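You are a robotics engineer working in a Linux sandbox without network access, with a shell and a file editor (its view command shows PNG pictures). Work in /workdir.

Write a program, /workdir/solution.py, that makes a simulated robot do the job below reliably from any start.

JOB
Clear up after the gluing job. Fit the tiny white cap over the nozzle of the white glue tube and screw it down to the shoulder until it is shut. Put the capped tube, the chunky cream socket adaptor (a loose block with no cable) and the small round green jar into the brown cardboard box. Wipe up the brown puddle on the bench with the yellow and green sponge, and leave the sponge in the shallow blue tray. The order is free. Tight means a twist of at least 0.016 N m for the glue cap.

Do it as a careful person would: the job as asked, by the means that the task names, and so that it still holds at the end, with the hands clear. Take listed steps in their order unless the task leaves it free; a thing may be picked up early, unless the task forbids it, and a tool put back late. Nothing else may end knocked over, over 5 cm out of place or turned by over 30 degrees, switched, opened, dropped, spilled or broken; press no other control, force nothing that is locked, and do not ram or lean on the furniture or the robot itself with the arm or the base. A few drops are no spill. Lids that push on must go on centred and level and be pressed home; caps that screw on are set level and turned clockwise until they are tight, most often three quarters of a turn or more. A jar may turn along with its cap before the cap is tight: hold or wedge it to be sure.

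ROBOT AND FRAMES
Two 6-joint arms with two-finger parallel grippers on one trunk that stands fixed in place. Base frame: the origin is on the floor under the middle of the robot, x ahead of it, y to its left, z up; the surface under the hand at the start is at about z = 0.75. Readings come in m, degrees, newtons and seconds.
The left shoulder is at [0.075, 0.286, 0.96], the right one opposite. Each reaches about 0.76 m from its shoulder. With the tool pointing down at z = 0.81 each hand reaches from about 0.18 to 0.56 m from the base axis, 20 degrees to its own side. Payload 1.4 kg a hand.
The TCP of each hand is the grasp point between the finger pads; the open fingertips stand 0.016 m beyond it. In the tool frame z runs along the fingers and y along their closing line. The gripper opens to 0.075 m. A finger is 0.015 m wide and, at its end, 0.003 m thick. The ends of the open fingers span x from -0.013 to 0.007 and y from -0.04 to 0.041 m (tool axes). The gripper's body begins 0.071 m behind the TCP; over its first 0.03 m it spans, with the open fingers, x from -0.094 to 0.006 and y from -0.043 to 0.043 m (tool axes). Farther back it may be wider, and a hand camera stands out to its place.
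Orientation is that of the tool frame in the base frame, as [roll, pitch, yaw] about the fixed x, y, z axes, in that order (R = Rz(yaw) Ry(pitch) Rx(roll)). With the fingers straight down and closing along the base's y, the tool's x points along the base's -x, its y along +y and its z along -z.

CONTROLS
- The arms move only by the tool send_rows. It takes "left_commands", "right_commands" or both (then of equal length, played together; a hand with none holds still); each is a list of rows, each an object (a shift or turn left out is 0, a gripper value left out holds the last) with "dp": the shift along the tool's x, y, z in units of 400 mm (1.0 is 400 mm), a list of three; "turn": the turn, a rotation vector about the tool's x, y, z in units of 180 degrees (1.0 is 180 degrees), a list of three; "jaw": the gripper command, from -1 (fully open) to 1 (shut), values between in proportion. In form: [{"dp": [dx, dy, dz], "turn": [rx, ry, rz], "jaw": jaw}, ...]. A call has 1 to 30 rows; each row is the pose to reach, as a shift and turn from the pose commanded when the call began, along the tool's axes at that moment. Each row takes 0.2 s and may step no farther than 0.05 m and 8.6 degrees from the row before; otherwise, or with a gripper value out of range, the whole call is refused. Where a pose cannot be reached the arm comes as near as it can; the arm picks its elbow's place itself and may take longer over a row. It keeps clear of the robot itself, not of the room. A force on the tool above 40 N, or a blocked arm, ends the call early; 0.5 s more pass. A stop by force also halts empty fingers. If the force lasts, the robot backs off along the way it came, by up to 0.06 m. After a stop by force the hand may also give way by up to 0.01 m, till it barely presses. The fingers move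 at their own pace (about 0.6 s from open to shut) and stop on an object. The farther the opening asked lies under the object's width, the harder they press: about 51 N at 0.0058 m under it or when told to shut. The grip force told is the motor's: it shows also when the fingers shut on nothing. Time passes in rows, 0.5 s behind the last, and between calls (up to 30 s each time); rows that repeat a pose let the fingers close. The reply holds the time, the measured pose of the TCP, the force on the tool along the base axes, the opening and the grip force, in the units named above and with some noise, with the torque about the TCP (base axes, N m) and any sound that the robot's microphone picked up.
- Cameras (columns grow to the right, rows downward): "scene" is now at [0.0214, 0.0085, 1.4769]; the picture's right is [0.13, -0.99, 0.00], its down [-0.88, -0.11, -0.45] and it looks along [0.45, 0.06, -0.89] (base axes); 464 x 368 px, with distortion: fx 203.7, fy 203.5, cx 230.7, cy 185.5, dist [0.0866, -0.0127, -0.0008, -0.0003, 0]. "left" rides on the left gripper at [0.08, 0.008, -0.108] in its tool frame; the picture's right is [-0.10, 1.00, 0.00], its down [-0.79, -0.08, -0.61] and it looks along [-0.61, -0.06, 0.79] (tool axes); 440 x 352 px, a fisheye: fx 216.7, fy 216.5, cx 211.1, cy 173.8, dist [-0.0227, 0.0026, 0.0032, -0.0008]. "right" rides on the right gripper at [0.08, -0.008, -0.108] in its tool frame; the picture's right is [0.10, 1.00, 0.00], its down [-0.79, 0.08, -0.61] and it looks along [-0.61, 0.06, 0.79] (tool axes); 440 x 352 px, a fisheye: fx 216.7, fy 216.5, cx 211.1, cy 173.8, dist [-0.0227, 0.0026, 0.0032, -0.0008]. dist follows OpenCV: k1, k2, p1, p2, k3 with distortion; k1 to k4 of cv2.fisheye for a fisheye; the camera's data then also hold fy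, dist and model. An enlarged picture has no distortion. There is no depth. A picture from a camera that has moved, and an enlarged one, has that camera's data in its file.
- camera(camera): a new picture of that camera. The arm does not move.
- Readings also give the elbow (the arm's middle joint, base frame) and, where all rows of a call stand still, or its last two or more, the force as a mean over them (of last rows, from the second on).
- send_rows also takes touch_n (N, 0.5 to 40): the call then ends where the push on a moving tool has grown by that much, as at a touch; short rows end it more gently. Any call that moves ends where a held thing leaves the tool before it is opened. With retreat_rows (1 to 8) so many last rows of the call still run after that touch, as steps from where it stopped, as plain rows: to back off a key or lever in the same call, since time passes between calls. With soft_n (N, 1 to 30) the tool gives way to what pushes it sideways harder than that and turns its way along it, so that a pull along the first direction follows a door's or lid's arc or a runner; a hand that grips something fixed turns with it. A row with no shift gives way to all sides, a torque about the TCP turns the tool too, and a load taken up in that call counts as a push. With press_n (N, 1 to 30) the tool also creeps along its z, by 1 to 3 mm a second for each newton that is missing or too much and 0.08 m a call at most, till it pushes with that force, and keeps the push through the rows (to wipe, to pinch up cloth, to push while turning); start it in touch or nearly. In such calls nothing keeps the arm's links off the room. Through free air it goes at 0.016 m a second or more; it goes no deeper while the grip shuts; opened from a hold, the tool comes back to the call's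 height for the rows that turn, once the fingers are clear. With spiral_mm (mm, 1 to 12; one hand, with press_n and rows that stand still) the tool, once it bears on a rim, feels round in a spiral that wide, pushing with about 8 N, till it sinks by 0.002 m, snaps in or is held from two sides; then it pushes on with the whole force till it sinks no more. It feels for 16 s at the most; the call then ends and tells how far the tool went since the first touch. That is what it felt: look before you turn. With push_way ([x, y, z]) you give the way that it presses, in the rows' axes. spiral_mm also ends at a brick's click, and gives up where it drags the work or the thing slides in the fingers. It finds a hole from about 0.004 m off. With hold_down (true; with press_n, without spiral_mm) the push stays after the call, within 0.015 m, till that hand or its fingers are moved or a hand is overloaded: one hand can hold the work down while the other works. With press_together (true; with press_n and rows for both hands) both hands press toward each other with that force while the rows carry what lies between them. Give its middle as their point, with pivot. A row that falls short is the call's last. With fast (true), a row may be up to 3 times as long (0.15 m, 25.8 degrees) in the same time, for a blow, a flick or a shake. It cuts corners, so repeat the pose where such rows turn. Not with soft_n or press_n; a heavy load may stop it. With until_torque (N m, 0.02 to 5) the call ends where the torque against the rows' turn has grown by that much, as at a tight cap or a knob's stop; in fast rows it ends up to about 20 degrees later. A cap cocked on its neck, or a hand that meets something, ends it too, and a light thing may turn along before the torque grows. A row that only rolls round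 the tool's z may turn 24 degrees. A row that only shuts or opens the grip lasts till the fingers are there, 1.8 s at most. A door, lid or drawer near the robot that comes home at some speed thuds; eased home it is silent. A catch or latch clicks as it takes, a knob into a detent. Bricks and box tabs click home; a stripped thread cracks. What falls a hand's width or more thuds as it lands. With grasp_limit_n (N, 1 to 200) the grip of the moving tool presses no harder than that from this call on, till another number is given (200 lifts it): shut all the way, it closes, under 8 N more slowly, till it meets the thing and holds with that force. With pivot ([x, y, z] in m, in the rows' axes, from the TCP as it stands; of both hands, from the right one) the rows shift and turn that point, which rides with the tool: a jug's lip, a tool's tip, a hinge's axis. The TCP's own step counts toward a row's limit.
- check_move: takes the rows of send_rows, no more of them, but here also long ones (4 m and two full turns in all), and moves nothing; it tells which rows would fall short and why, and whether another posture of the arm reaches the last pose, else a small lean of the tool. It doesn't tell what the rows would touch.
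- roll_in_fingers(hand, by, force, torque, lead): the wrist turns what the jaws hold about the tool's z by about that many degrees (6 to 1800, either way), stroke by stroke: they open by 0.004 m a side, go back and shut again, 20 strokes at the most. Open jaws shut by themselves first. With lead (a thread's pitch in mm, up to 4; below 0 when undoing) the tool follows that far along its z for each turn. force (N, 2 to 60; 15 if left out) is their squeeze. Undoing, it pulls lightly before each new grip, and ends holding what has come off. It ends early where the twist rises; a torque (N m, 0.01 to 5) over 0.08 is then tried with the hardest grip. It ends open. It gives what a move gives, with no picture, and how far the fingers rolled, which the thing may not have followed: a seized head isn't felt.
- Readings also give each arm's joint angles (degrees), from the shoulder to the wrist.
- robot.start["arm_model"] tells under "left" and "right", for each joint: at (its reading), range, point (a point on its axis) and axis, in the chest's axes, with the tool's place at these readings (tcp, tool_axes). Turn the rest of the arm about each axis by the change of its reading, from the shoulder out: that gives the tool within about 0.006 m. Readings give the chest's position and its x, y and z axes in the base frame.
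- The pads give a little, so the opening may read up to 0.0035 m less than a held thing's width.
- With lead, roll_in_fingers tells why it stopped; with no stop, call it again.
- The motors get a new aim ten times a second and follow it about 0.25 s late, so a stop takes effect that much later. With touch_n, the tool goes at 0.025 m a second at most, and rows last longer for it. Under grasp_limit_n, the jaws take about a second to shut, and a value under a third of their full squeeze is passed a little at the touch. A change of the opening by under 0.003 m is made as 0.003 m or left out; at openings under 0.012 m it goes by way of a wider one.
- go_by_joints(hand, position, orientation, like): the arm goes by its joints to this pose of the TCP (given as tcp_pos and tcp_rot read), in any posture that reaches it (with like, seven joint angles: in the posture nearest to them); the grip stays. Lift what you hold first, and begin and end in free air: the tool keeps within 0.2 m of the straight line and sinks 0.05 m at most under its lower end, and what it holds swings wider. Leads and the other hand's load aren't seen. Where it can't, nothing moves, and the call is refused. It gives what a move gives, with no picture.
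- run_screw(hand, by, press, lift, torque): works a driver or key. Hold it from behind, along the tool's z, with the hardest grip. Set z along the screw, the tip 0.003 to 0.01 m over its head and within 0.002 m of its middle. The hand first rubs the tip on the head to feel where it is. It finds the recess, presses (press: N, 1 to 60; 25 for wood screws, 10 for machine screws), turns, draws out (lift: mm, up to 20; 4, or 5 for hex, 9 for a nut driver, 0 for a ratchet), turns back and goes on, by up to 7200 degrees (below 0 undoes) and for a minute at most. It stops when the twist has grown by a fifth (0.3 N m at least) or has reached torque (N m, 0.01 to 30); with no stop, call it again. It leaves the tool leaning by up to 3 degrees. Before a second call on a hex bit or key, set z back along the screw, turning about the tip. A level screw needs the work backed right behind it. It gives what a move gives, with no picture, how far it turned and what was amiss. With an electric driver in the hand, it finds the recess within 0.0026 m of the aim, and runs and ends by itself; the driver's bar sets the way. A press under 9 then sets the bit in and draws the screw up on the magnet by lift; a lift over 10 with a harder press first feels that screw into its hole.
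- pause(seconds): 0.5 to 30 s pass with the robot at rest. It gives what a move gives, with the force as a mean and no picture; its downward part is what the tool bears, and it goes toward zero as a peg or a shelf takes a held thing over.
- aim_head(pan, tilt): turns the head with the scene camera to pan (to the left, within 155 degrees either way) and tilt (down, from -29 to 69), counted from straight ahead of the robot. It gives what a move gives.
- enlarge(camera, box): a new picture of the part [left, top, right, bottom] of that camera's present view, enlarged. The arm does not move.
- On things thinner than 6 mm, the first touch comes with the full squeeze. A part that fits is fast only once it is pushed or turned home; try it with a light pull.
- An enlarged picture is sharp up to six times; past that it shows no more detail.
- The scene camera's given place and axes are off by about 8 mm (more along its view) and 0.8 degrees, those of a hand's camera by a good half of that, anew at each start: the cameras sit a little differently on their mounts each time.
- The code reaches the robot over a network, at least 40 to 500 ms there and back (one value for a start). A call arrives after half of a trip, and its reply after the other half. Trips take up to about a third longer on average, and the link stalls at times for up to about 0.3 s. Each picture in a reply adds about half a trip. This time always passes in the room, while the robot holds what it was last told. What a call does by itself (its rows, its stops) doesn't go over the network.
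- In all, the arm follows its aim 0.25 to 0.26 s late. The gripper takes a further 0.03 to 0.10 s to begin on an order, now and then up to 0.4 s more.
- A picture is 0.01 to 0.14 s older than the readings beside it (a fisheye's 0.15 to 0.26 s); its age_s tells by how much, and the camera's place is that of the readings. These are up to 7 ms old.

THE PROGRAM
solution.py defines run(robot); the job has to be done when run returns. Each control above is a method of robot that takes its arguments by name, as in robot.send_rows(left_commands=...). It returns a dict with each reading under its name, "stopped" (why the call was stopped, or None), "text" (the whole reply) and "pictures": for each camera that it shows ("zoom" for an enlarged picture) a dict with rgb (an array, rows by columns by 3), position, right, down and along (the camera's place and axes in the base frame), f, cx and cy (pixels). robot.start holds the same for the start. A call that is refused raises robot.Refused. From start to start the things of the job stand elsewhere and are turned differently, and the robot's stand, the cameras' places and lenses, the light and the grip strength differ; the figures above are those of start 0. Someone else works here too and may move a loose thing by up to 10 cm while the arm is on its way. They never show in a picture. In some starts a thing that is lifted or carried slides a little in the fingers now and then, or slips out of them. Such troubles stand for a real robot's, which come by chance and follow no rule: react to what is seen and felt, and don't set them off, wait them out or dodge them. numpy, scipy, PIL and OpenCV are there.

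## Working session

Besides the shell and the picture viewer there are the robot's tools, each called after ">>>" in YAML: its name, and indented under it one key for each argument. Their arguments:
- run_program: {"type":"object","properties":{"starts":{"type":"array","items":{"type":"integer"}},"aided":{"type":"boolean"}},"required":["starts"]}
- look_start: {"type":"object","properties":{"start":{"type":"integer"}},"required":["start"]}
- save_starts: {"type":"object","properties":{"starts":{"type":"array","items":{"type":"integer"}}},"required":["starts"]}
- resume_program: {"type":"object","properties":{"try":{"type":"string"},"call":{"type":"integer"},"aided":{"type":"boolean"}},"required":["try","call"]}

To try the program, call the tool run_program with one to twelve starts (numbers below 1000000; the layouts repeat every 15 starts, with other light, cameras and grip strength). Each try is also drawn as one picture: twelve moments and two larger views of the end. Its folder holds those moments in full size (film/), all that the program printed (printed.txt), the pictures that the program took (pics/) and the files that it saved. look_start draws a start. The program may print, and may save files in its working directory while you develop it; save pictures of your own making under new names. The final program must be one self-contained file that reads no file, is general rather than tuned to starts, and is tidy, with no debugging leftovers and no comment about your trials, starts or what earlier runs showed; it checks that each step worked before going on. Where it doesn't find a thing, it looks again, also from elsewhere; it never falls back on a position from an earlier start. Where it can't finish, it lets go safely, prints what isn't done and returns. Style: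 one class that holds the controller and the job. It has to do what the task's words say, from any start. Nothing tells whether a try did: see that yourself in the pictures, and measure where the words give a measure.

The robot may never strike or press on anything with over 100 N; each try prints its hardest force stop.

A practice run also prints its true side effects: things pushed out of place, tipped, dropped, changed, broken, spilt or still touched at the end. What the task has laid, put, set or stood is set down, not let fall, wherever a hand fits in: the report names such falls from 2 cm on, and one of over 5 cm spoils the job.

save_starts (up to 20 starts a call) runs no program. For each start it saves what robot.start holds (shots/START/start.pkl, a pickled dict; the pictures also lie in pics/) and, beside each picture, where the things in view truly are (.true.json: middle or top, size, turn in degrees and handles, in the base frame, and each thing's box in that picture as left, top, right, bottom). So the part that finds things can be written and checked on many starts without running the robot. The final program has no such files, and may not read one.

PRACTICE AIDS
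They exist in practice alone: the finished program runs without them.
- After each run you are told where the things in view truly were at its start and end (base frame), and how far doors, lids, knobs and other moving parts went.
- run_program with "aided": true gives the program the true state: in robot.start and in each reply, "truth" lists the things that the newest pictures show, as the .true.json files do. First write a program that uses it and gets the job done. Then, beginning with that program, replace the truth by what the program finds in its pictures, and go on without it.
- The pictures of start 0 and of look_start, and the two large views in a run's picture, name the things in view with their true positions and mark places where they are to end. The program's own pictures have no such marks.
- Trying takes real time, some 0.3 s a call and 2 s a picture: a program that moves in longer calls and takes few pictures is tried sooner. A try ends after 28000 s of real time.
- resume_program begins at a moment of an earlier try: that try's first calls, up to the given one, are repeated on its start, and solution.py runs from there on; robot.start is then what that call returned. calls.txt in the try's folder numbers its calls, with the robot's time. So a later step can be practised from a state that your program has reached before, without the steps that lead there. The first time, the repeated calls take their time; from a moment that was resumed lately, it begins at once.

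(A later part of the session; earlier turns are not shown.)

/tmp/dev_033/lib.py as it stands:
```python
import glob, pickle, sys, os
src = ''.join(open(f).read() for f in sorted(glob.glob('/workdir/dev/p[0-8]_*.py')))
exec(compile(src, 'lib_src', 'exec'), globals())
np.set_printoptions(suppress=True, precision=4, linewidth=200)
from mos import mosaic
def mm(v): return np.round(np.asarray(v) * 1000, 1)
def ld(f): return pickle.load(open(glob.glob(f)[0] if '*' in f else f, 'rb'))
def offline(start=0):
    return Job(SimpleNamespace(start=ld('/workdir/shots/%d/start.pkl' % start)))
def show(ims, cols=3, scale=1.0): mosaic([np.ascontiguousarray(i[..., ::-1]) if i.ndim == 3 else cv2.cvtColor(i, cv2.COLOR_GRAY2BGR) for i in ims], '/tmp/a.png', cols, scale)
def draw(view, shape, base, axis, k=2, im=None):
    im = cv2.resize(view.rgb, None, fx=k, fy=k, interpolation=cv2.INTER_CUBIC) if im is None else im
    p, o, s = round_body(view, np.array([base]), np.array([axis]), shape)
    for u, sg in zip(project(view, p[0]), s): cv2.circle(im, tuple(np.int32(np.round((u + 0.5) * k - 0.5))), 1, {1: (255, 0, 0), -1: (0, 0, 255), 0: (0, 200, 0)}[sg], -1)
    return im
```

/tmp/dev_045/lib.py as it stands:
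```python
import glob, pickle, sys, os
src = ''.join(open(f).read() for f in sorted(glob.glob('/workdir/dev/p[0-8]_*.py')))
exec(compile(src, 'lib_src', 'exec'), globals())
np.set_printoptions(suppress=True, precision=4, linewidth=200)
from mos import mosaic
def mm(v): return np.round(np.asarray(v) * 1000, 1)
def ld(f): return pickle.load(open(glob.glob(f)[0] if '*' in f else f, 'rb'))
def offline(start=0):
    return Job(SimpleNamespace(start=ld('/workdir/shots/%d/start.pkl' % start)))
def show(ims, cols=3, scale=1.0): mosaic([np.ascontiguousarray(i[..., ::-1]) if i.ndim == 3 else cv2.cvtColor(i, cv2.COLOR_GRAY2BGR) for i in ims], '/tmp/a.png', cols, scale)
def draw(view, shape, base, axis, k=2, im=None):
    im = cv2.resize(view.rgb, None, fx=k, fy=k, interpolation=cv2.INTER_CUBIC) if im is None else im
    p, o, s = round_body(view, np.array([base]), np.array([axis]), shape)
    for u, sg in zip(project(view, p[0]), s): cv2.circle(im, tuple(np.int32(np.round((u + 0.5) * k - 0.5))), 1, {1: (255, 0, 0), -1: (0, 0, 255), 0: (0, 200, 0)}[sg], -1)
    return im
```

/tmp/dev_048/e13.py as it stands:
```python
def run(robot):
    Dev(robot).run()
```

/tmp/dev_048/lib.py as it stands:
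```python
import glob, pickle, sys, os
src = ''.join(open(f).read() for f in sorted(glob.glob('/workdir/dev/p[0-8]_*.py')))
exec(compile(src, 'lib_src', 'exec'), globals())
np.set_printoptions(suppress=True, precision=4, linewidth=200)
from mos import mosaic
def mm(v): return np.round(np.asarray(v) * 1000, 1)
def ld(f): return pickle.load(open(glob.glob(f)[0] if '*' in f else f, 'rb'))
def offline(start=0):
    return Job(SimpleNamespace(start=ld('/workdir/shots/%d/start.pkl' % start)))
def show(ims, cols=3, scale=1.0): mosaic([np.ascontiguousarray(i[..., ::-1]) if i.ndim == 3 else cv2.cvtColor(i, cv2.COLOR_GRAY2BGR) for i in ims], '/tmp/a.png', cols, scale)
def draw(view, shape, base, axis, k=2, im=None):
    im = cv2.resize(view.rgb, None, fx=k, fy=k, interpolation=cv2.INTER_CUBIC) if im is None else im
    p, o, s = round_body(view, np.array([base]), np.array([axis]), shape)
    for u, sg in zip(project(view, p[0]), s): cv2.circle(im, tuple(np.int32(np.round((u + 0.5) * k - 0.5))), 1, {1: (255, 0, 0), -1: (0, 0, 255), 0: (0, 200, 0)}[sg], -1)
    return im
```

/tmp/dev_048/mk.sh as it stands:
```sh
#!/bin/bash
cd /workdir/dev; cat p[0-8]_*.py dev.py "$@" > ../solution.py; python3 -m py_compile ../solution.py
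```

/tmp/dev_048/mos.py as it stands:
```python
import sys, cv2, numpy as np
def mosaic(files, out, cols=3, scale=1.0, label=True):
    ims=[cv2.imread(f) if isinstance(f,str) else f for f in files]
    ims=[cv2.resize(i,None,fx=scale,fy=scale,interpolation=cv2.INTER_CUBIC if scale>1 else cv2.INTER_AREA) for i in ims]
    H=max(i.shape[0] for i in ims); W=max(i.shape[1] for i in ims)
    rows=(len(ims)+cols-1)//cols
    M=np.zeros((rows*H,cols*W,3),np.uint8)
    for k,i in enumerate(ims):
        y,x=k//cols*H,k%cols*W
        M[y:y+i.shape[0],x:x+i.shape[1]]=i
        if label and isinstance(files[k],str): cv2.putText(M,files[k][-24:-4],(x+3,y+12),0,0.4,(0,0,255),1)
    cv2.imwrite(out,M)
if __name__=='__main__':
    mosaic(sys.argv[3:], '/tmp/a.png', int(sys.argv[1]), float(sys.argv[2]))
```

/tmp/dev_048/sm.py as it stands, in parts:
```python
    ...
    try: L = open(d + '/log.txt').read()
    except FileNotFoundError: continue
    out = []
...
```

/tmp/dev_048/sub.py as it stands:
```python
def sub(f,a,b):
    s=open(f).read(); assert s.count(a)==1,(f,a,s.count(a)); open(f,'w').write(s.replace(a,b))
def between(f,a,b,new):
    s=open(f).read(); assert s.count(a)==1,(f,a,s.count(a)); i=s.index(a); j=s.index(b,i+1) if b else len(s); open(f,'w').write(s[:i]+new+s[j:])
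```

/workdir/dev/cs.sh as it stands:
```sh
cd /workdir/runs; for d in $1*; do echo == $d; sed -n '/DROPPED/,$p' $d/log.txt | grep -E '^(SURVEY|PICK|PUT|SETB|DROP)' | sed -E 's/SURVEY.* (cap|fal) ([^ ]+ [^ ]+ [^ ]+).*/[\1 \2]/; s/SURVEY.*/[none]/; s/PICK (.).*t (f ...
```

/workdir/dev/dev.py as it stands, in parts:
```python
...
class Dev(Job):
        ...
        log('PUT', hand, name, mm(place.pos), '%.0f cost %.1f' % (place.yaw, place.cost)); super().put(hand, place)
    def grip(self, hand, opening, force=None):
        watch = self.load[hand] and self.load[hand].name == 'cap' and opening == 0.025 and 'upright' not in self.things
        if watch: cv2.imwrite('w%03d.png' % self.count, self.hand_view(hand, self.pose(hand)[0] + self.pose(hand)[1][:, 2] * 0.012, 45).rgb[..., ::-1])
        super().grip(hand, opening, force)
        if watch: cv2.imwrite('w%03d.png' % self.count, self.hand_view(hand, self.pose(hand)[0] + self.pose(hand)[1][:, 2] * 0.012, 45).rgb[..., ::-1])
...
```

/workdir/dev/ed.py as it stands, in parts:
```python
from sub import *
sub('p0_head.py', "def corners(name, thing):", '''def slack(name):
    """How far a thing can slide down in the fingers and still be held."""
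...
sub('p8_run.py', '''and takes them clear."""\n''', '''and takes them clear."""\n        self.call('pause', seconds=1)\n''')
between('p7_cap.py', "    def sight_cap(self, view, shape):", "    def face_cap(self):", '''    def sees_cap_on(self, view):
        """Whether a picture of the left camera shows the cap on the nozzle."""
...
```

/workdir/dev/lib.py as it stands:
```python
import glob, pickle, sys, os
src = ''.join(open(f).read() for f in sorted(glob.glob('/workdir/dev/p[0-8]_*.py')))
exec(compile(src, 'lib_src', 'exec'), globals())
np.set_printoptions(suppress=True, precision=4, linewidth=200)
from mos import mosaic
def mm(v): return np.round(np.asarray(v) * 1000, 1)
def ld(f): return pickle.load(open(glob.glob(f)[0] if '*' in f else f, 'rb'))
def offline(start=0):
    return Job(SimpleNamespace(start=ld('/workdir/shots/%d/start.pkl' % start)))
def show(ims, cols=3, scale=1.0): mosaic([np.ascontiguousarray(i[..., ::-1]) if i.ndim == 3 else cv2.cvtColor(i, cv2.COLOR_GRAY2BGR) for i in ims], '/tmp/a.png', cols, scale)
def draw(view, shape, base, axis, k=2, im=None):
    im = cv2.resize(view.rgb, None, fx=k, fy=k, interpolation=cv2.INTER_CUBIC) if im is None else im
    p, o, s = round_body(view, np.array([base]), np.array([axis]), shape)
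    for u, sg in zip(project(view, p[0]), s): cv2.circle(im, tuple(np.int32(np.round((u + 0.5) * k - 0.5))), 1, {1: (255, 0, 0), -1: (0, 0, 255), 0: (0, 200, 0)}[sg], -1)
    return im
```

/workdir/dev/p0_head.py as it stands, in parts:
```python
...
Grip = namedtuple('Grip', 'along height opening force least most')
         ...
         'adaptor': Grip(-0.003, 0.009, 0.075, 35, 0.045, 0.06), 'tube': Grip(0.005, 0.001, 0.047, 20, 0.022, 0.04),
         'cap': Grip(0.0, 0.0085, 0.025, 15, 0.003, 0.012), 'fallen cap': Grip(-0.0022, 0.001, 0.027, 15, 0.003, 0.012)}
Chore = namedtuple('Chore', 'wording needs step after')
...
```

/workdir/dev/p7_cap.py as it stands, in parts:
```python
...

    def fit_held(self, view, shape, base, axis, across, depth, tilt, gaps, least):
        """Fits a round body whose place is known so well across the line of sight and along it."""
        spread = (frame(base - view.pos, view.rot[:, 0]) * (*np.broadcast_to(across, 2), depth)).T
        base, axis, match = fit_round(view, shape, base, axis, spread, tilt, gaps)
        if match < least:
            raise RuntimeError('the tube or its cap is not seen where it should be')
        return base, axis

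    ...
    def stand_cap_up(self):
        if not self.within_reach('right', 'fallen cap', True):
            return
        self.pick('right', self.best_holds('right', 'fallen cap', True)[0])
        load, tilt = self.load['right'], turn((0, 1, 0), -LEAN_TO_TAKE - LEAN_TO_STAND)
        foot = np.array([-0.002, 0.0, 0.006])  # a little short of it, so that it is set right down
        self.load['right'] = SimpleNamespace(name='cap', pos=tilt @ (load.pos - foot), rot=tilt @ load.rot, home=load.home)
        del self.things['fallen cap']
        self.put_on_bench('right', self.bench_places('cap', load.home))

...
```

View /tmp/b.png

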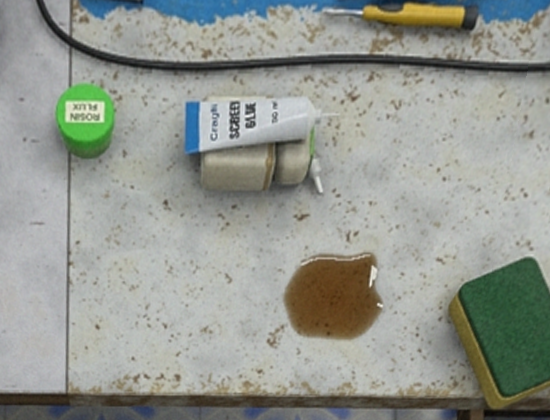

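>>> run_program:
  starts: [1,2,3]
  aided: true

```text
start 1: the program ran to its end; ended at 329 s after 175 calls; force stops 0; side effects: sponge was laid on the spill, not wiped over it; picture: runs/052_start1/film.png
truly, at the start (base frame, m): screen glue tube middle [0.5, -0.108, 0.796], turned 89.0 degrees; box for repaired phones middle [0.427, 0.289, 0.78], turned 19.0 degrees; cream socket adaptor middle [0.5, -0.114, 0.769], turned 90.0 degrees; flux jar middle [0.52, 0.02, 0.762], turned 90.0 degrees; sponge middle [0.352, -0.317, 0.766]; parts tray top [0.42, -0.443, 0.751], turned 147.0 degrees; parts tray middle [0.42, -0.443, 0.759], turned 149.0 degrees; green flux lid middle [0.52, 0.02, 0.771], turned 90.0 degrees; hot air heat knob middle [0.569, -0.452, 0.808], turned to -0.0 degrees (shut -120.0, open 120.0); yellow screwdriver middle [0.613, -0.228, 0.756], turned 87.0 degrees; hot air station plug middle [0.61, 0.15, 0.783], turned 90.0 degrees; red screwdriver middle [0.636, -0.238, 0.756], turned 98.0 degrees; hot air station middle [0.645, -0.466, 0.817], turned -90.0 degrees; hot air station flex middle [0.613, -0.082, 0.757]; charging hub plug middle [0.61, 0.247, 0.783], turned 90.0 degrees
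truly, at the end (base frame, m): screen glue tube middle [0.5, -0.108, 0.796], turned 89.0 degrees; box for repaired phones middle [0.427, 0.289, 0.78], turned 19.0 degrees; cream socket adaptor middle [0.5, -0.114, 0.769], turned 90.0 degrees; flux jar middle [0.52, 0.02, 0.762], turned 90.0 degrees; sponge middle [0.352, -0.317, 0.766]; parts tray top [0.42, -0.443, 0.751], turned 147.0 degrees; parts tray middle [0.42, -0.443, 0.759], turned 149.0 degrees; hot air heat knob middle [0.569, -0.452, 0.808], turned to -0.0 degrees (shut -120.0, open 120.0); soldering station plug middle [0.61, 0.441, 0.783], turned 90.0 degrees
truly, parts that move: hot air heat knob turns from -120 (shut) to 120 (open) degrees: -0 at the start, -0 to -0 on the way, -0 at the end; hot air switch turns from 12 (shut) to -12 (open) degrees: 12 at the start, 12 to 12 on the way, 12 at the end

start 2: the program ran to its end; ended at 449 s after 264 calls; force stops 0; side effects: sponge was laid on the spill, not wiped over it; picture: runs/052_start2/film.png
truly, at the start (base frame, m): screen glue tube middle [0.5, -0.058, 0.796], turned 89.0 degrees; box for repaired phones middle [0.44, 0.312, 0.78], turned 7.0 degrees; cream socket adaptor middle [0.5, -0.064, 0.769], turned 90.0 degrees; flux jar middle [0.52, 0.07, 0.762], turned 90.0 degrees; sponge middle [0.408, -0.319, 0.766]; parts tray top [0.52, -0.29, 0.751], turned 88.0 degrees; green flux lid middle [0.52, 0.07, 0.771], turned 90.0 degrees; parts tray middle [0.52, -0.29, 0.759], turned 90.0 degrees; yellow screwdriver middle [0.613, -0.178, 0.756], turned 87.0 degrees; hot air heat knob middle [0.569, -0.402, 0.808], turned to -0.0 degrees (shut -120.0, open 120.0); hot air station flex middle [0.613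, -0.032, 0.757]; red screwdriver middle [0.636, -0.188, 0.756], turned 98.0 degrees; hot air station plug middle [0.61, 0.2, 0.783], turned 90.0 degrees; grey phone battery middle [0.645, 0.05, 0.753], turned 172.0 degrees
truly, at the end (base frame, m): screen glue tube middle [0.5, -0.058, 0.796], turned 89.0 degrees; box for repaired phones middle [0.44, 0.312, 0.78], turned 7.0 degrees; cream socket adaptor middle [0.5, -0.064, 0.769], turned 90.0 degrees; flux jar middle [0.52, 0.07, 0.762], turned 90.0 degrees; sponge middle [0.408, -0.319, 0.766]; parts tray top [0.52, -0.29, 0.751], turned 88.0 degrees; hot air heat knob middle [0.569, -0.402, 0.808], turned to -0.0 degrees (shut -120.0, open 120.0); soldering station plug middle [0.61, 0.491, 0.783], turned 90.0 degrees; black phone charger middle [0.61, 0.394, 0.792], turned 90.0 degrees; parts tray middle [0.52, -0.29, 0.759], turned 90.0 degrees
truly, parts that move: hot air heat knob turns from -120 (shut) to 120 (open) degrees: -0 at the start, -0 to -0 on the way, -0 at the end; hot air switch turns from 12 (shut) to -12 (open) degrees: 12 at the start, 12 to 12 on the way, 12 at the end

start 3: the program ran to its end; ended at 360 s after 221 calls; force stops 0; side effects: sponge was laid on the spill, not wiped over it; picture: runs/052_start3/film.png
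truly, at the start (base frame, m): screen glue tube middle [0.5, -0.058, 0.796], turned 89.0 degrees; box for repaired phones middle [0.432, 0.347, 0.78], turned -62.0 degrees; cream socket adaptor middle [0.5, -0.064, 0.769], turned 90.0 degrees; flux jar middle [0.52, 0.07, 0.762], turned 90.0 degrees; sponge middle [0.405, -0.278, 0.766]; parts tray top [0.52, -0.29, 0.751], turned 88.0 degrees; green flux lid middle [0.52, 0.07, 0.771], turned 90.0 degrees; parts tray middle [0.52, -0.29, 0.759], turned 90.0 degrees; yellow screwdriver middle [0.613, -0.178, 0.756], turned 87.0 degrees; hot air heat knob middle [0.569, -0.402, 0.808], turned to -0.0 degrees (shut -120.0, open 120.0); hot air station flex middle [0.613, -0.032, 0.757]; red screwdriver middle [0.636, -0.188, 0.756], turned 98.0 degrees; hot air station plug middle [0.61, 0.2, 0.783], turned 90.0 degrees
truly, at the end (base frame, m): screen glue tube middle [0.5, -0.058, 0.796], turned 89.0 degrees; box for repaired phones middle [0.432, 0.347, 0.78], turned -62.0 degrees; cream socket adaptor middle [0.5, -0.064, 0.769], turned 90.0 degrees; flux jar middle [0.52, 0.07, 0.762], turned 90.0 degrees; sponge middle [0.405, -0.278, 0.766]; parts tray top [0.52, -0.29, 0.751], turned 88.0 degrees; hot air heat knob middle [0.569, -0.402, 0.808], turned to -0.0 degrees (shut -120.0, open 120.0); soldering station plug middle [0.61, 0.491, 0.783], turned 90.0 degrees; parts tray middle [0.52, -0.29, 0.759], turned 90.0 degrees; black phone charger middle [0.61, 0.394, 0.792], turned 90.0 degrees
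truly, parts that move: hot air heat knob turns from -120 (shut) to 120 (open) degrees: -0 at the start, -0 to -0 on the way, -0 at the end; hot air switch turns from 12 (shut) to -12 (open) degrees: 12 at the start, 12 to 12 on the way, 12 at the end
```

```bash
cd /workdir/dev; bash cs.sh 052; python3 - <<'E'
from lib import *
fs = sorted(glob.glob('/workdir/runs/052*/w*.png'))[:18]
show([cv2.resize(cv2.imread(f)[::-1, ::-1, ::-1], (170, 170)) for f in fs], 6)
E
```

```text
== 052_start1
DROPPED [cap 445,-124 0 q0.83] r:cap(0.0) DROPPED [fal 414,-91 309 q0.86] r:fallen(0.6) put fallen(0.6) [fal 420,-101 281 q0.94] r:fallen(1.7) put cap(0.9) [cap 428,-95 0 q0.81] r:cap(0.0) DROPPED [cap 447,-81 0 q0.77] 
== 052_start2
DROPPED [cap 455,-133 0 q0.83] r:cap(0.0) DROPPED [fal 431,-145 274 q0.93] r:fallen(0.7) put fallen(0.7) [fal 437,-178 99 q0.89] r:fallen(0.7) put fallen(0.7) [fal 440,-198 119 q0.86] r:fallen(0.3) put cap(0.9) [cap 450,-199 0 q0.87] r:cap(0.0) DROPPED [fal 463,-136 222 q0.90] r:fallen(4.2) put fallen(0.9) [fal 438,-200 112 q0.88] r:fallen(0.3) put cap(0.8) [cap 448,-199 0 q0.89] 
== 052_start3
DROPPED [cap 484,-151 0 q0.93] r:cap(0.0) DROPPED [cap 407,-184 0 q0.85] r:cap(0.0) DROPPED [fal 465,-150 112 q0.91] r:fallen(0.7) put fallen(0.7) [fal 458,-180 127 q0.94] r:fallen(0.3) SETBACK #150 ['stand_cap_up', 'pick', 'pick', 'grip', 'grip', 'play'] the right hand stopped: stopped in row 2 (right hand): the held thing left t [fal 515,-186 181 q0.74] r:fallen(1.0) put fallen(0.8) [fal 459,-180 129 q0.90] r:fallen(0.3) put cap(1.1) [cap 464,-177 0 q0.95] 
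```

```bash
cd /workdir/dev; cat > q.py <<'E'
from sub import *
sub('p0_head.py', "'fallen cap': Grip(-0.0022, 0.001, 0.027, 15,", "'fallen cap': Grip(-0.003, 0.001, 0.027, 7,")
sub('p7_cap.py', "np.array([-0.002, 0.0, 0.006])", "np.array([-0.003, 0.0, 0.006])")
import re
s = open('dev.py').read(); i = s.index("    def grip("); j = s.index("    def fit_held("); open('dev.py', 'w').write(s[:i] + s[j:])
E
python3 q.py; ./mk.sh e13.py; cd ../runs; for f in $(grep -l 'left the tool' 0[34]*/log.txt); do awk -v f=${f%/*} '/^PICK/{p=$2" "$3; n=0} /^#/{n++} /^#.*left the tool/{match($0,/at \[[^]]*\]/); print f, p, "call+" n, substr($0,RSTART,RLENGTH)}' $f; done
```

```text
032_start0 left adaptor call+13 at [493.3 -61.9 850.9]
032_start1 right tube call+9 at [ 513.  -119.6  835.8]
033_start7 left adaptor call+8 at [486.  -55.1 861.6]
034_start13 left tube call+138 at [ 378.  -142.5  890.9]
035_start10 left jar call+9 at [506.1  56.2 865.4]
039_start11  call+46 at [ 331.  -183.5  918.8]
041_start31 right tube call+9 at [436.7 -85.7 834.3]
041_start31 left tube call+8 at [360.6 -45.5 794.7]
041_start31 left tube call+21 at [ 386.7 -155.2  903.7]
041_start32 right cap call+57 at [ 384.5 -203.9  902.6]
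041_start34 left tube call+12 at [398.3 -43.5 861. ]
047_start53 right tube call+9 at [ 500.1 -125.2  828.5]
047_start53 left tube call+12 at [391.6 -63.9 846. ]
047_start53 right cap call+13 at [ 519.8 -222.6  900.1]
```

>>> run_program:
  starts: [51,52,53,60,61,62,64,69]

```text
start 51: the program ran to its end; ended at 498 s after 304 calls; force stops 0; side effects: none; picture: runs/053_start51/film.png
truly, at the start (base frame, m): screen glue tube middle [0.5, -0.058, 0.796], turned 89.0 degrees; box for repaired phones middle [0.424, 0.316, 0.78], turned -51.0 degrees; cream socket adaptor middle [0.5, -0.064, 0.769], turned 90.0 degrees; flux jar middle [0.52, 0.07, 0.762], turned 90.0 degrees; sponge middle [0.408, -0.378, 0.766]; parts tray top [0.506, -0.236, 0.751], turned -173.0 degrees; parts tray middle [0.506, -0.236, 0.759], turned -171.0 degrees; green flux lid middle [0.52, 0.07, 0.771], turned 90.0 degrees; yellow screwdriver middle [0.613, -0.178, 0.756], turned 87.0 degrees; hot air heat knob middle [0.569, -0.402, 0.808], turned to -0.0 degrees (shut -120.0, open 120.0); hot air station plug middle [0.61, 0.2, 0.783], turned 90.0 degrees; red screwdriver middle [0.636, -0.188, 0.756], turned 98.0 degrees; hot air station flex middle [0.613, -0.032, 0.757]; grey phone battery middle [0.645, 0.05, 0.753], turned 172.0 degrees
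truly, at the end (base frame, m): screen glue tube middle [0.441, 0.277, 0.761], turned -143.0 degrees; box for repaired phones middle [0.424, 0.316, 0.78], turned -51.0 degrees; cream socket adaptor middle [0.413, 0.362, 0.772], turned 128.0 degrees; flux jar middle [0.364, 0.314, 0.765], turned -110.0 degrees; sponge middle [0.504, -0.237, 0.768]; parts tray top [0.506, -0.236, 0.751], turned -173.0 degrees; green flux lid middle [0.364, 0.314, 0.774], turned -110.0 degrees; hot air heat knob middle [0.569, -0.402, 0.808], turned to -0.0 degrees (shut -120.0, open 120.0); soldering station plug middle [0.61, 0.491, 0.783], turned 90.0 degrees; black phone charger middle [0.61, 0.394, 0.792], turned 90.0 degrees
truly, parts that move: hot air heat knob turns from -120 (shut) to 120 (open) degrees: -0 at the start, -0 to -0 on the way, -0 at the end; hot air switch turns from 12 (shut) to -12 (open) degrees: 12 at the start, 12 to 12 on the way, 12 at the end; iron heat knob turns from -120 (shut) to 120 (open) degrees: 0 at the start, 0 to 0 on the way, 0 at the end

start 52: the program ran to its end; ended at 642 s after 317 calls; force stops 0; side effects: none; picture: runs/053_start52/film.png
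truly, at the start (base frame, m): screen glue tube middle [0.5, -0.058, 0.796], turned 89.0 degrees; box for repaired phones middle [0.402, 0.26, 0.78], turned 54.0 degrees; cream socket adaptor middle [0.5, -0.064, 0.769], turned 90.0 degrees; flux jar middle [0.52, 0.07, 0.762], turned 90.0 degrees; sponge middle [0.381, -0.374, 0.766]; parts tray top [0.512, -0.261, 0.751], turned 88.0 degrees; parts tray middle [0.512, -0.261, 0.759], turned 90.0 degrees; green flux lid middle [0.52, 0.07, 0.771], turned 90.0 degrees; hot air heat knob middle [0.569, -0.402, 0.808], turned to -0.0 degrees (shut -120.0, open 120.0); yellow screwdriver middle [0.613, -0.178, 0.756], turned 87.0 degrees; red screwdriver middle [0.636, -0.188, 0.756], turned 98.0 degrees; hot air station middle [0.645, -0.416, 0.817], turned -90.0 degrees; hot air station plug middle [0.61, 0.2, 0.783], turned 90.0 degrees; hot air station flex middle [0.613, -0.032, 0.757]; hot air handpiece middle [0.684, -0.338, 0.795], turned -180.0 degrees
truly, at the end (base frame, m): screen glue tube middle [0.418, 0.306, 0.761], turned 144.0 degrees; box for repaired phones middle [0.402, 0.26, 0.78], turned 54.0 degrees; cream socket adaptor middle [0.36, 0.251, 0.772], turned 148.0 degrees; flux jar middle [0.402, 0.186, 0.765], turned 103.0 degrees; sponge middle [0.512, -0.26, 0.768]; parts tray top [0.512, -0.261, 0.751], turned 88.0 degrees; glue cap middle [0.468, 0.271, 0.769], turned 55.0 degrees; green flux lid middle [0.402, 0.186, 0.774], turned 103.0 degrees; hot air heat knob middle [0.569, -0.402, 0.808], turned to -0.0 degrees (shut -120.0, open 120.0); soldering station plug middle [0.61, 0.491, 0.783], turned 90.0 degrees; black phone charger middle [0.61, 0.394, 0.792], turned 90.0 degrees
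truly, parts that move: hot air heat knob turns from -120 (shut) to 120 (open) degrees: -0 at the start, -0 to -0 on the way, -0 at the end; hot air switch turns from 12 (shut) to -12 (open) degrees: 12 at the start, 12 to 12 on the way, 12 at the end

start 53: the program ran to its end; ended at 660 s after 339 calls; force stops 0; side effects: air flex is still touched; picture: runs/053_start53/film.png
truly, at the start (base frame, m): screen glue tube middle [0.5, -0.109, 0.796], turned 89.0 degrees; box for repaired phones middle [0.413, 0.293, 0.78], turned -27.0 degrees; cream socket adaptor middle [0.5, -0.114, 0.769], turned 90.0 degrees; flux jar middle [0.52, 0.02, 0.762], turned 90.0 degrees; sponge middle [0.379, -0.367, 0.766]; parts tray top [0.479, -0.441, 0.751], turned -102.0 degrees; green flux lid middle [0.52, 0.02, 0.771], turned 90.0 degrees; parts tray middle [0.479, -0.441, 0.759], turned -100.0 degrees; yellow screwdriver middle [0.613, -0.228, 0.756], turned 87.0 degrees; hot air heat knob middle [0.569, -0.452, 0.808], turned to -0.0 degrees (shut -120.0, open 120.0); red screwdriver middle [0.636, -0.238, 0.756], turned 98.0 degrees; hot air station flex middle [0.613, -0.082, 0.757]; hot air station plug middle [0.61, 0.15, 0.783], turned 90.0 degrees; hot air station middle [0.645, -0.466, 0.817], turned -90.0 degrees
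truly, at the end (base frame, m): screen glue tube middle [0.411, 0.047, 0.758], turned -148.0 degrees; box for repaired phones middle [0.413, 0.293, 0.78], turned -27.0 degrees; cream socket adaptor middle [0.364, 0.281, 0.772], turned -116.0 degrees; flux jar middle [0.442, 0.235, 0.765], turned -30.0 degrees; sponge middle [0.479, -0.437, 0.768]; parts tray top [0.479, -0.44, 0.751], turned -102.0 degrees; glue cap middle [0.568, -0.393, 0.754], turned -39.0 degrees; hot air heat knob middle [0.569, -0.452, 0.808], turned to 0.0 degrees (shut -120.0, open 120.0); hot air switch middle [0.574, -0.495, 0.807], turned to 12.0 degrees (shut 12.0, open -12.0); hot air station middle [0.645, -0.466, 0.817], turned -90.0 degrees; parts tray middle [0.479, -0.44, 0.759], turned -100.0 degrees; hot air cradle middle [0.693, -0.388, 0.78], turned 90.0 degrees; red screwdriver middle [0.636, -0.238, 0.756], turned 98.0 degrees; yellow screwdriver middle [0.613, -0.228, 0.756], turned 87.0 degrees; board brush middle [0.725, -0.22, 0.758], turned 94.0 degrees; cracked phone shell middle [0.802, -0.265, 0.753], turned 91.0 degrees
truly, parts that move: hot air heat knob turns from -120 (shut) to 120 (open) degrees: -0 at the start, -0 to -0 on the way, 0 at the end; hot air switch turns from 12 (shut) to -12 (open) degrees: 12 at the start, 12 to 12 on the way, 12 at the end; soldering station switch turns from 12 (shut) to -12 (open) degrees: 12 at the start, 12 to 12 on the way, 12 at the end
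Setback: the left hand stopped: stopped in row 3 (left hand): the held thing left the tool; the commanded pose is now the measured one
Setback: the right hand stopped: stopped in row 5 (right hand): the held thing left the tool; the commanded pose is now the measured one
Setback: the adaptor is not where it was
Setback: the fingers have missed the fallen cap
Setback: the fingers have missed the fallen cap
Setback: the fingers have missed the fallen cap
Setback: the fingers have missed the fallen cap

start 60: the program ran to its end; ended at 505 s after 301 calls; force stops 0; side effects: none; picture: runs/053_start60/film.png
truly, at the start (base frame, m): screen glue tube middle [0.5, -0.058, 0.796], turned 89.0 degrees; box for repaired phones middle [0.429, 0.378, 0.78], turned 37.0 degrees; cream socket adaptor middle [0.5, -0.064, 0.769], turned 90.0 degrees; flux jar middle [0.52, 0.07, 0.762], turned 90.0 degrees; sponge middle [0.402, -0.338, 0.766]; parts tray top [0.52, -0.29, 0.751], turned 88.0 degrees; green flux lid middle [0.52, 0.07, 0.771], turned 90.0 degrees; parts tray middle [0.52, -0.29, 0.759], turned 90.0 degrees; yellow screwdriver middle [0.613, -0.178, 0.756], turned 87.0 degrees; hot air heat knob middle [0.569, -0.402, 0.808], turned to -0.0 degrees (shut -120.0, open 120.0); hot air station flex middle [0.613, -0.032, 0.757]; hot air station plug middle [0.61, 0.2, 0.783], turned 90.0 degrees; red screwdriver middle [0.636, -0.188, 0.756], turned 98.0 degrees
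truly, at the end (base frame, m): screen glue tube middle [0.383, 0.365, 0.761], turned 126.0 degrees; box for repaired phones middle [0.429, 0.378, 0.78], turned 37.0 degrees; cream socket adaptor middle [0.441, 0.414, 0.772], turned -144.0 degrees; flux jar middle [0.483, 0.366, 0.765], turned -58.0 degrees; sponge middle [0.519, -0.287, 0.768]; parts tray top [0.521, -0.29, 0.751], turned 88.0 degrees; glue cap middle [0.419, 0.316, 0.769], turned 36.0 degrees; green flux lid middle [0.483, 0.366, 0.774], turned -58.0 degrees; hot air heat knob middle [0.569, -0.402, 0.808], turned to -0.0 degrees (shut -120.0, open 120.0); soldering station plug middle [0.61, 0.491, 0.783], turned 90.0 degrees; parts tray middle [0.521, -0.29, 0.759], turned 90.0 degrees; black phone charger middle [0.61, 0.394, 0.792], turned 90.0 degrees
truly, parts that move: hot air heat knob turns from -120 (shut) to 120 (open) degrees: -0 at the start, -0 to -0 on the way, -0 at the end; hot air switch turns from 12 (shut) to -12 (open) degrees: 12 at the start, 12 to 12 on the way, 12 at the end; iron heat knob turns from -120 (shut) to 120 (open) degrees: 0 at the start, 0 to 0 on the way, 0 at the end; soldering station switch turns from 12 (shut) to -12 (open) degrees: 12 at the start, 12 to 12 on the way, 12 at the end

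start 61: the program ran to its end; ended at 552 s after 342 calls; force stops 0; side effects: none; picture: runs/053_start61/film.png
truly, at the start (base frame, m): screen glue tube middle [0.5, -0.109, 0.796], turned 89.0 degrees; box for repaired phones middle [0.427, 0.289, 0.78], turned 19.0 degrees; cream socket adaptor middle [0.5, -0.114, 0.769], turned 90.0 degrees; flux jar middle [0.52, 0.02, 0.762], turned 90.0 degrees; sponge middle [0.352, -0.317, 0.766]; parts tray top [0.42, -0.443, 0.751], turned 147.0 degrees; green flux lid middle [0.52, 0.02, 0.771], turned 90.0 degrees; parts tray middle [0.42, -0.443, 0.759], turned 149.0 degrees; yellow screwdriver middle [0.613, -0.228, 0.756], turned 87.0 degrees; hot air heat knob middle [0.569, -0.452, 0.808], turned to -0.0 degrees (shut -120.0, open 120.0); red screwdriver middle [0.636, -0.238, 0.756], turned 98.0 degrees; hot air station flex middle [0.613, -0.082, 0.757]; hot air station plug middle [0.61, 0.15, 0.783], turned 90.0 degrees; hot air station middle [0.645, -0.466, 0.817], turned -90.0 degrees; charging hub plug middle [0.61, 0.247, 0.783], turned 90.0 degrees
truly, at the end (base frame, m): screen glue tube middle [0.475, 0.29, 0.761], turned -72.0 degrees; box for repaired phones middle [0.427, 0.289, 0.78], turned 19.0 degrees; cream socket adaptor middle [0.384, 0.303, 0.772], turned 109.0 degrees; flux jar middle [0.4, 0.235, 0.765], turned -136.0 degrees; sponge middle [0.42, -0.444, 0.768]; parts tray top [0.42, -0.443, 0.751], turned 147.0 degrees; parts tray middle [0.42, -0.443, 0.759], turned 149.0 degrees; green flux lid middle [0.4, 0.235, 0.774], turned -136.0 degrees; hot air heat knob middle [0.569, -0.452, 0.808], turned to -0.0 degrees (shut -120.0, open 120.0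); soldering station plug middle [0.61, 0.441, 0.783], turned 90.0 degrees; black phone charger middle [0.61, 0.344, 0.792], turned 90.0 degrees
truly, parts that move: hot air heat knob turns from -120 (shut) to 120 (open) degrees: -0 at the start, -0 to -0 on the way, -0 at the end; hot air switch turns from 12 (shut) to -12 (open) degrees: 12 at the start, 12 to 12 on the way, 12 at the end; soldering station switch turns from 12 (shut) to -12 (open) degrees: 12 at the start, 12 to 12 on the way, 12 at the end; iron heat knob turns from -120 (shut) to 120 (open) degrees: 0 at the start, 0 to 0 on the way, 0 at the end

start 62: the program ran to its end; ended at 578 s after 306 calls; force stops 0; side effects: none; picture: runs/053_start62/film.png
truly, at the start (base frame, m): screen glue tube middle [0.5, -0.059, 0.796], turned 89.0 degrees; box for repaired phones middle [0.44, 0.312, 0.78], turned 7.0 degrees; cream socket adaptor middle [0.5, -0.064, 0.769], turned 90.0 degrees; flux jar middle [0.52, 0.07, 0.762], turned 90.0 degrees; sponge middle [0.408, -0.319, 0.766]; parts tray top [0.52, -0.29, 0.751], turned 88.0 degrees; parts tray middle [0.52, -0.29, 0.759], turned 90.0 degrees; hot air heat knob middle [0.569, -0.402, 0.808], turned to -0.0 degrees (shut -120.0, open 120.0); green flux lid middle [0.52, 0.07, 0.771], turned 90.0 degrees; yellow screwdriver middle [0.613, -0.178, 0.756], turned 87.0 degrees; red screwdriver middle [0.636, -0.188, 0.756], turned 98.0 degrees; hot air station middle [0.645, -0.416, 0.817], turned -90.0 degrees; hot air station flex middle [0.613, -0.032, 0.757]; hot air station plug middle [0.61, 0.2, 0.783], turned 90.0 degrees; hot air handpiece middle [0.684, -0.338, 0.795], turned -180.0 degrees
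truly, at the end (base frame, m): screen glue tube middle [0.398, 0.294, 0.761], turned -83.0 degrees; box for repaired phones middle [0.44, 0.312, 0.78], turned 7.0 degrees; cream socket adaptor middle [0.472, 0.342, 0.772], turned 96.0 degrees; flux jar middle [0.471, 0.269, 0.765], turned -121.0 degrees; sponge middle [0.518, -0.289, 0.768]; parts tray top [0.52, -0.29, 0.751], turned 88.0 degrees; glue cap middle [0.39, 0.354, 0.769], turned 3.0 degrees; green flux lid middle [0.471, 0.269, 0.774], turned -121.0 degrees; hot air heat knob middle [0.569, -0.402, 0.808], turned to -0.0 degrees (shut -120.0, open 120.0); parts tray middle [0.52, -0.29, 0.759], turned 90.0 degrees; soldering station plug middle [0.61, 0.491, 0.783], turned 90.0 degrees
truly, parts that move: hot air heat knob turns from -120 (shut) to 120 (open) degrees: -0 at the start, -0 to -0 on the way, -0 at the end; hot air switch turns from 12 (shut) to -12 (open) degrees: 12 at the start, 12 to 12 on the way, 12 at the end; iron heat knob turns from -120 (shut) to 120 (open) degrees: 0 at the start, 0 to 0 on the way, 0 at the end

start 64: the program ran to its end; ended at 570 s after 346 calls; force stops 0; side effects: none; picture: runs/053_start64/film.png
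truly, at the start (base frame, m): screen glue tube middle [0.5, -0.109, 0.796], turned 89.0 degrees; box for repaired phones middle [0.427, 0.25, 0.78], turned -78.0 degrees; cream socket adaptor middle [0.5, -0.114, 0.769], turned 90.0 degrees; flux jar middle [0.52, 0.02, 0.762], turned 90.0 degrees; sponge middle [0.41, -0.3, 0.766]; parts tray top [0.409, -0.42, 0.751], turned 15.0 degrees; parts tray middle [0.409, -0.42, 0.759], turned 17.0 degrees; green flux lid middle [0.52, 0.02, 0.771], turned 90.0 degrees; hot air heat knob middle [0.569, -0.452, 0.808], turned to -0.0 degrees (shut -120.0, open 120.0); yellow screwdriver middle [0.613, -0.228, 0.756], turned 87.0 degrees; hot air station plug middle [0.61, 0.15, 0.783], turned 90.0 degrees; red screwdriver middle [0.636, -0.238, 0.756], turned 98.0 degrees; hot air station flex middle [0.613, -0.082, 0.757]; charging hub plug middle [0.61, 0.247, 0.783], turned 90.0 degrees; hot air station middle [0.645, -0.466, 0.817], turned -90.0 degrees
truly, at the end (base frame, m): screen glue tube middle [0.382, 0.226, 0.761], turned -168.0 degrees; box for repaired phones middle [0.406, 0.186, 0.78], turned -78.0 degrees; cream socket adaptor middle [0.386, 0.146, 0.772], turned -168.0 degrees; flux jar middle [0.461, 0.151, 0.765], turned 124.0 degrees; sponge middle [0.409, -0.419, 0.768]; parts tray top [0.409, -0.42, 0.751], turned 15.0 degrees; parts tray middle [0.409, -0.42, 0.759], turned 17.0 degrees; hot air heat knob middle [0.569, -0.452, 0.808], turned to -0.0 degrees (shut -120.0, open 120.0); soldering station plug middle [0.61, 0.441, 0.783], turned 90.0 degrees; green flux lid middle [0.461, 0.151, 0.774], turned 124.0 degrees; black phone charger middle [0.61, 0.344, 0.792], turned 90.0 degrees
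truly, parts that move: hot air heat knob turns from -120 (shut) to 120 (open) degrees: -0 at the start, -0 to -0 on the way, -0 at the end; hot air switch turns from 12 (shut) to -12 (open) degrees: 12 at the start, 12 to 12 on the way, 12 at the end

start 69: the program ran to its end; ended at 534 s after 324 calls; force stops 0; side effects: none; picture: runs/053_start69/film.png
truly, at the start (base frame, m): screen glue tube middle [0.55, -0.058, 0.796], turned 89.0 degrees; box for repaired phones middle [0.496, 0.306, 0.78], turned -8.0 degrees; cream socket adaptor middle [0.55, -0.064, 0.769], turned 90.0 degrees; flux jar middle [0.57, 0.07, 0.762], turned 90.0 degrees; sponge middle [0.455, -0.369, 0.766]; parts tray top [0.57, -0.29, 0.751], turned 88.0 degrees; green flux lid middle [0.57, 0.07, 0.771], turned 90.0 degrees; parts tray middle [0.57, -0.29, 0.759], turned 90.0 degrees; hot air heat knob middle [0.619, -0.402, 0.808], turned to -0.0 degrees (shut -120.0, open 120.0); yellow screwdriver middle [0.663, -0.178, 0.756], turned 87.0 degrees
truly, at the end (base frame, m): screen glue tube middle [0.543, 0.315, 0.761], turned 81.0 degrees; box for repaired phones middle [0.496, 0.306, 0.78], turned -8.0 degrees; cream socket adaptor middle [0.462, 0.339, 0.772], turned 83.0 degrees; flux jar middle [0.452, 0.268, 0.765], turned -178.0 degrees; sponge middle [0.566, -0.288, 0.768]; parts tray top [0.566, -0.29, 0.751], turned 88.0 degrees; green flux lid middle [0.452, 0.268, 0.774], turned -178.0 degrees
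truly, parts that move: hot air heat knob turns from -120 (shut) to 120 (open) degrees: -0 at the start, -0 to -0 on the way, -0 at the end; hot air switch turns from 12 (shut) to -12 (open) degrees: 12 at the start, 12 to 12 on the way, 12 at the end
```

```bash
cd /workdir/dev; python3 sm.py 053
```

```text
053_start51 ('301', '497') GAUGE 0.8% R:spo R:tub q0.39 L:tub R:cap s0.4 s1.8 s0.5 s0.8 w6.7:90 w9.7:70 w9.7:69 w9.7:70 w9.7:70 w10.0:12* w9.7:4* w9.7:4* L:ada L:jar | low {} | wet 0 packed [tube adaptor jar]
053_start52 ('314', '640') GAUGE 2.0% R:spo R:tub L:tub R:cap s0.6 s0.6 s1.0 s0.4 w7.4:90 w9.9:70 w9.9:70 w9.9:70 w9.9:61* w9.9:16* w9.9:16* R:ada L:ada L:jar(3.9) | low {} | wet 0 packed [tube adaptor jar]
Traceback (most recent call last):
  File "/workdir/dev/sm.py", line 8, in <module>
    if line.startswith('PICK'): w = line.split(); out.append('%s:%s%s' % (w[1][0].upper(), w[2][:3], '(%s)' % w[4] if float(w[4]) > 2 else ''))
                                                                                                                      ~~~~~^^^^^^
ValueError: could not convert string to float: 'cost'
```

```bash
cd /workdir/dev; sed -i "s/    except FileNotFoundError: continue/    except FileNotFoundError: continue\n    L = L.replace('fallen cap', 'fallen')/" sm.py; python3 sm.py 053 | tail -n +3; cd ../runs/053_start53; grep -n -E 'left the tool|^SURVEY' log.txt | grep -v TEXT | cut -c1-175 | tail -9; awk '/PICK right fallen/{n++} n==1' log.txt | head -18 | cut -c1-130
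```

```text
053_start53 ('339', '660') GAUGE -1.8% R:spo R:tub L:tub 
    !!#110 [attempt close_tube pick pick glide play] the left hand stopped: stopped in row 3 (left hand): the held thing left the
    L:tub R:cap 
    !!#152 [attempt close_tube seat_cap hover travel glide play] the right hand stopped: stopped in row 5 (right hand): the held thing left t
    R:ada 
    !!#178 [attempt pack within_reach pick pick sight sight] the adaptor is not where it was
    L:ada L:jar R:fal(2.7) 
    !!#258 [attempt close_tube stand_cap_up within_reach pick pick] the fingers have missed the fallen
    R:fal(2.7) 
    !!#285 [attempt close_tube stand_cap_up within_reach pick pick] the fingers have missed the fallen
    R:fal(3.3) 
    !!#312 [attempt close_tube stand_cap_up within_reach pick pick] the fingers have missed the fallen
    R:fal(3.4) 
    !!#339 [attempt close_tube stand_cap_up within_reach pick pick] the fingers have missed the fallen
    | low {} | wet 0 packed [adaptor jar]
053_start60 ('298', '503') GAUGE -1.9% R:spo R:tub q0.36 L:tub R:cap s1.6 s0.4 s1.3 s0.5 w7.8:90 w9.9:70 w9.9:70 w9.9:70 w9.9:65* w10.1:4* w10.1:8* L:ada L:jar | low {} | wet 0 packed [tube adaptor jar]
053_start61 ('339', '551') GAUGE 0.7% R:spo R:tub L:tub R:cap s0.5 s0.0 s0.6 s0.3 w7.4:90 w10.0:70 w10.0:70 w10.4:70 w10.0:69 w9.6:7* w10.0:7* w10.0:7* R:ada L:ada L:jar(2.1) | low {} | wet 0 packed [tube adaptor jar]
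053_start62 ('303', '576') GAUGE 1.0% R:spo R:tub L:tub R:cap s1.4 s1.3 s0.4 s0.4 w6.6:90 w9.7:70 w9.9:70 w9.7:70 w9.9:63* w9.9:4* w9.9:14* R:ada L:ada L:jar | low {} | wet 0 packed [tube adaptor jar]
053_start64 ('343', '569') GAUGE 0.8% R:spo R:tub L:tub R:cap s1.3 s1.1 s1.0 s0.9 w7.0:90 w10.0:70 w10.0:70 w10.0:70 w10.0:66* w10.0:22* w9.6:19* moved[-29.4 -67.5 0. ] R:ada L:ada L:jar(2.8) | low {} | wet 0 packed [tube adaptor jar]
053_start69 ('321', '533') GAUGE 1.2% R:spo R:tub L:tub R:cap s1.0 s0.8 s0.1 s0.4 w6.7:90 w9.9:70 w9.9:70 w9.9:70 w9.9:70 w10.1:13* w9.9:4* w9.9:5* R:ada L:ada L:jar | low {} | wet 0 packed [tube adaptor jar]
114:SURVEY #121 12s tub 416,-36 217 q0.72 ada 506,-124 271 q0.59 jar 522,11 42 q0.86 box 419,277 153 q0.61 spo 484,-442 80 q0.89 tra 484,-446 80 q0.80 cap 503,-226 0 q0.87 wet
144:#152 293s send r 12 at [ 508.4 -225.6  944.6] F [9.5, 1.5, 3.8] L [ 379.2 -147.2  852.5] [1.9, -2.4, -4.4] w 0.0 0.0 stopped in row 5 (right hand): the held thing left the
166:SURVEY #174 10s tub 419,40 31 q0.47 ada 506,-123 271 q0.59 jar 522,11 31 q0.86 box 419,277 153 q0.61 spo 484,-442 81 q0.90 tra 484,-446 80 q0.80 fal 572,-401 81 q0.94 wet 
178:SURVEY #187 13s tub 419,40 31 q0.47 ada 457,-70 268 q0.61 jar 522,11 -8 q0.85 box 419,277 153 q0.62 spo 484,-441 80 q0.89 tra 484,-446 80 q0.80 fal 572,-400 82 q0.93 wet 0
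205:SURVEY #213 29s tub 419,40 31 q0.47 ada 370,271 424 q0.00 jar 522,11 1 q0.86 box 419,277 153 q0.62 spo 484,-441 80 q0.89 tra 484,-446 80 q0.80 fal 572,-401 81 q0.94 wet 0 
234:SURVEY #241 22s tub 419,40 31 q0.47 ada 370,271 424 q0.00 jar 450,224 207 q0.00 box 419,277 153 q0.62 spo 484,-442 81 q0.89 tra 484,-446 80 q0.80 fal 572,-400 81 q0.94 wet
259:SURVEY #268 12s tub 419,40 31 q0.47 ada 370,271 424 q0.00 jar 450,224 26 q0.00 box 419,277 153 q0.62 spo 484,-442 80 q0.89 tra 484,-446 80 q0.80 fal 572,-400 81 q0.94 wet 
284:SURVEY #295 10s tub 419,40 31 q0.47 ada 370,271 64 q0.00 jar 450,224 -3 q0.00 box 419,277 153 q0.62 spo 484,-441 80 q0.88 tra 484,-446 80 q0.80 fal 572,-400 81 q0.93 wet 0
309:SURVEY #322 11s tub 419,40 31 q0.47 ada 370,271 64 q0.00 jar 449,224 7 q0.00 box 419,277 153 q0.62 spo 484,-442 80 q0.89 tra 484,-446 80 q0.80 fal 572,-401 81 q0.94 wet 0 
PICK right fallen cap cost 2.7 z [-0.14 -0.14 -0.98] x [-0.99  0.02  0.14]
#242 499s send r 21 at [ 570.5 -401.2  929.5] F [-9.2, 0.0, -3.5] w 0.0749 0.0  
#243 502s send r 3 at [ 569.1 -400.5  835.1] F [-9.5, -0.3, 0.1] w 0.0422 0.0  
  reg right 215 [ 3.7 -3.4 -2.8] change [-1.3  0.5  1.2] [-0.2  0.2 -0.1]
  sight fallen cap [-1.4 -0.1  0. ] 1.7 q1.02
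#247 505s send r 3 at [ 568.7 -400.3  786. ] F [-2.6, 0.7, 2.4] w 0.027 0.0  
  reg right 106 [ 3.5 -1.9 -2.9] change [-0.2  1.5 -0.1] [-0.1 -0.1 -0.3]
#250 508s send r 3 at [ 569.4 -399.4  776.4] F [4.4, 0.3, 4.4] w 0.027 0.0  
#251 509s send r 1 at [ 569.2 -399.8  776.5] F [-10.5, 0.6, 3.1] w 0.027 0.1  
#252 510s send r 1 at [ 569.5 -399.9  776.2] F [-8.2, 1.3, 6.1] w 0.027 0.0  
#253 511s send r 1 at [ 569.5 -398.5  776.1] F [-9.6, 0.0, 5.1] w 0.027 0.0  
#254 512s send r 1 at [ 569.6 -399.5  776.4] F [-4.9, 0.5, 3.5] w 0.027 0.0  
#255 513s send r 1 at [ 569.5 -399.7  776.3] F [-6.7, 2.2, 4.1] w 0.027 0.1  
#256 514s send r 1 at [ 569.6 -399.4  776.2] F [-10.7, 0.9, 4.9] w 0.027 0.0  
#257 515s send r 4 at [ 569.5 -399.5  775. ] F [-0.7, 3.1, 8.1] w 0.027 0.0  
#258 518s send r 3 at [ 581.6 -401.3  777.3] F [-2.7, 0.7, 6.7] w 0.0 6.1  {'grasp_limit_n': 7}
SETBACK #258 ['attempt', 'close_tube', 'stand_cap_up', 'within_reach', 'pick', 'pick'] the fingers have missed the fallen cap
#260 521s send r 3 at [ 574.5 -400.1  775.5] F [0.2, 1.5, 7.2] w 0.0148 0.2  
```

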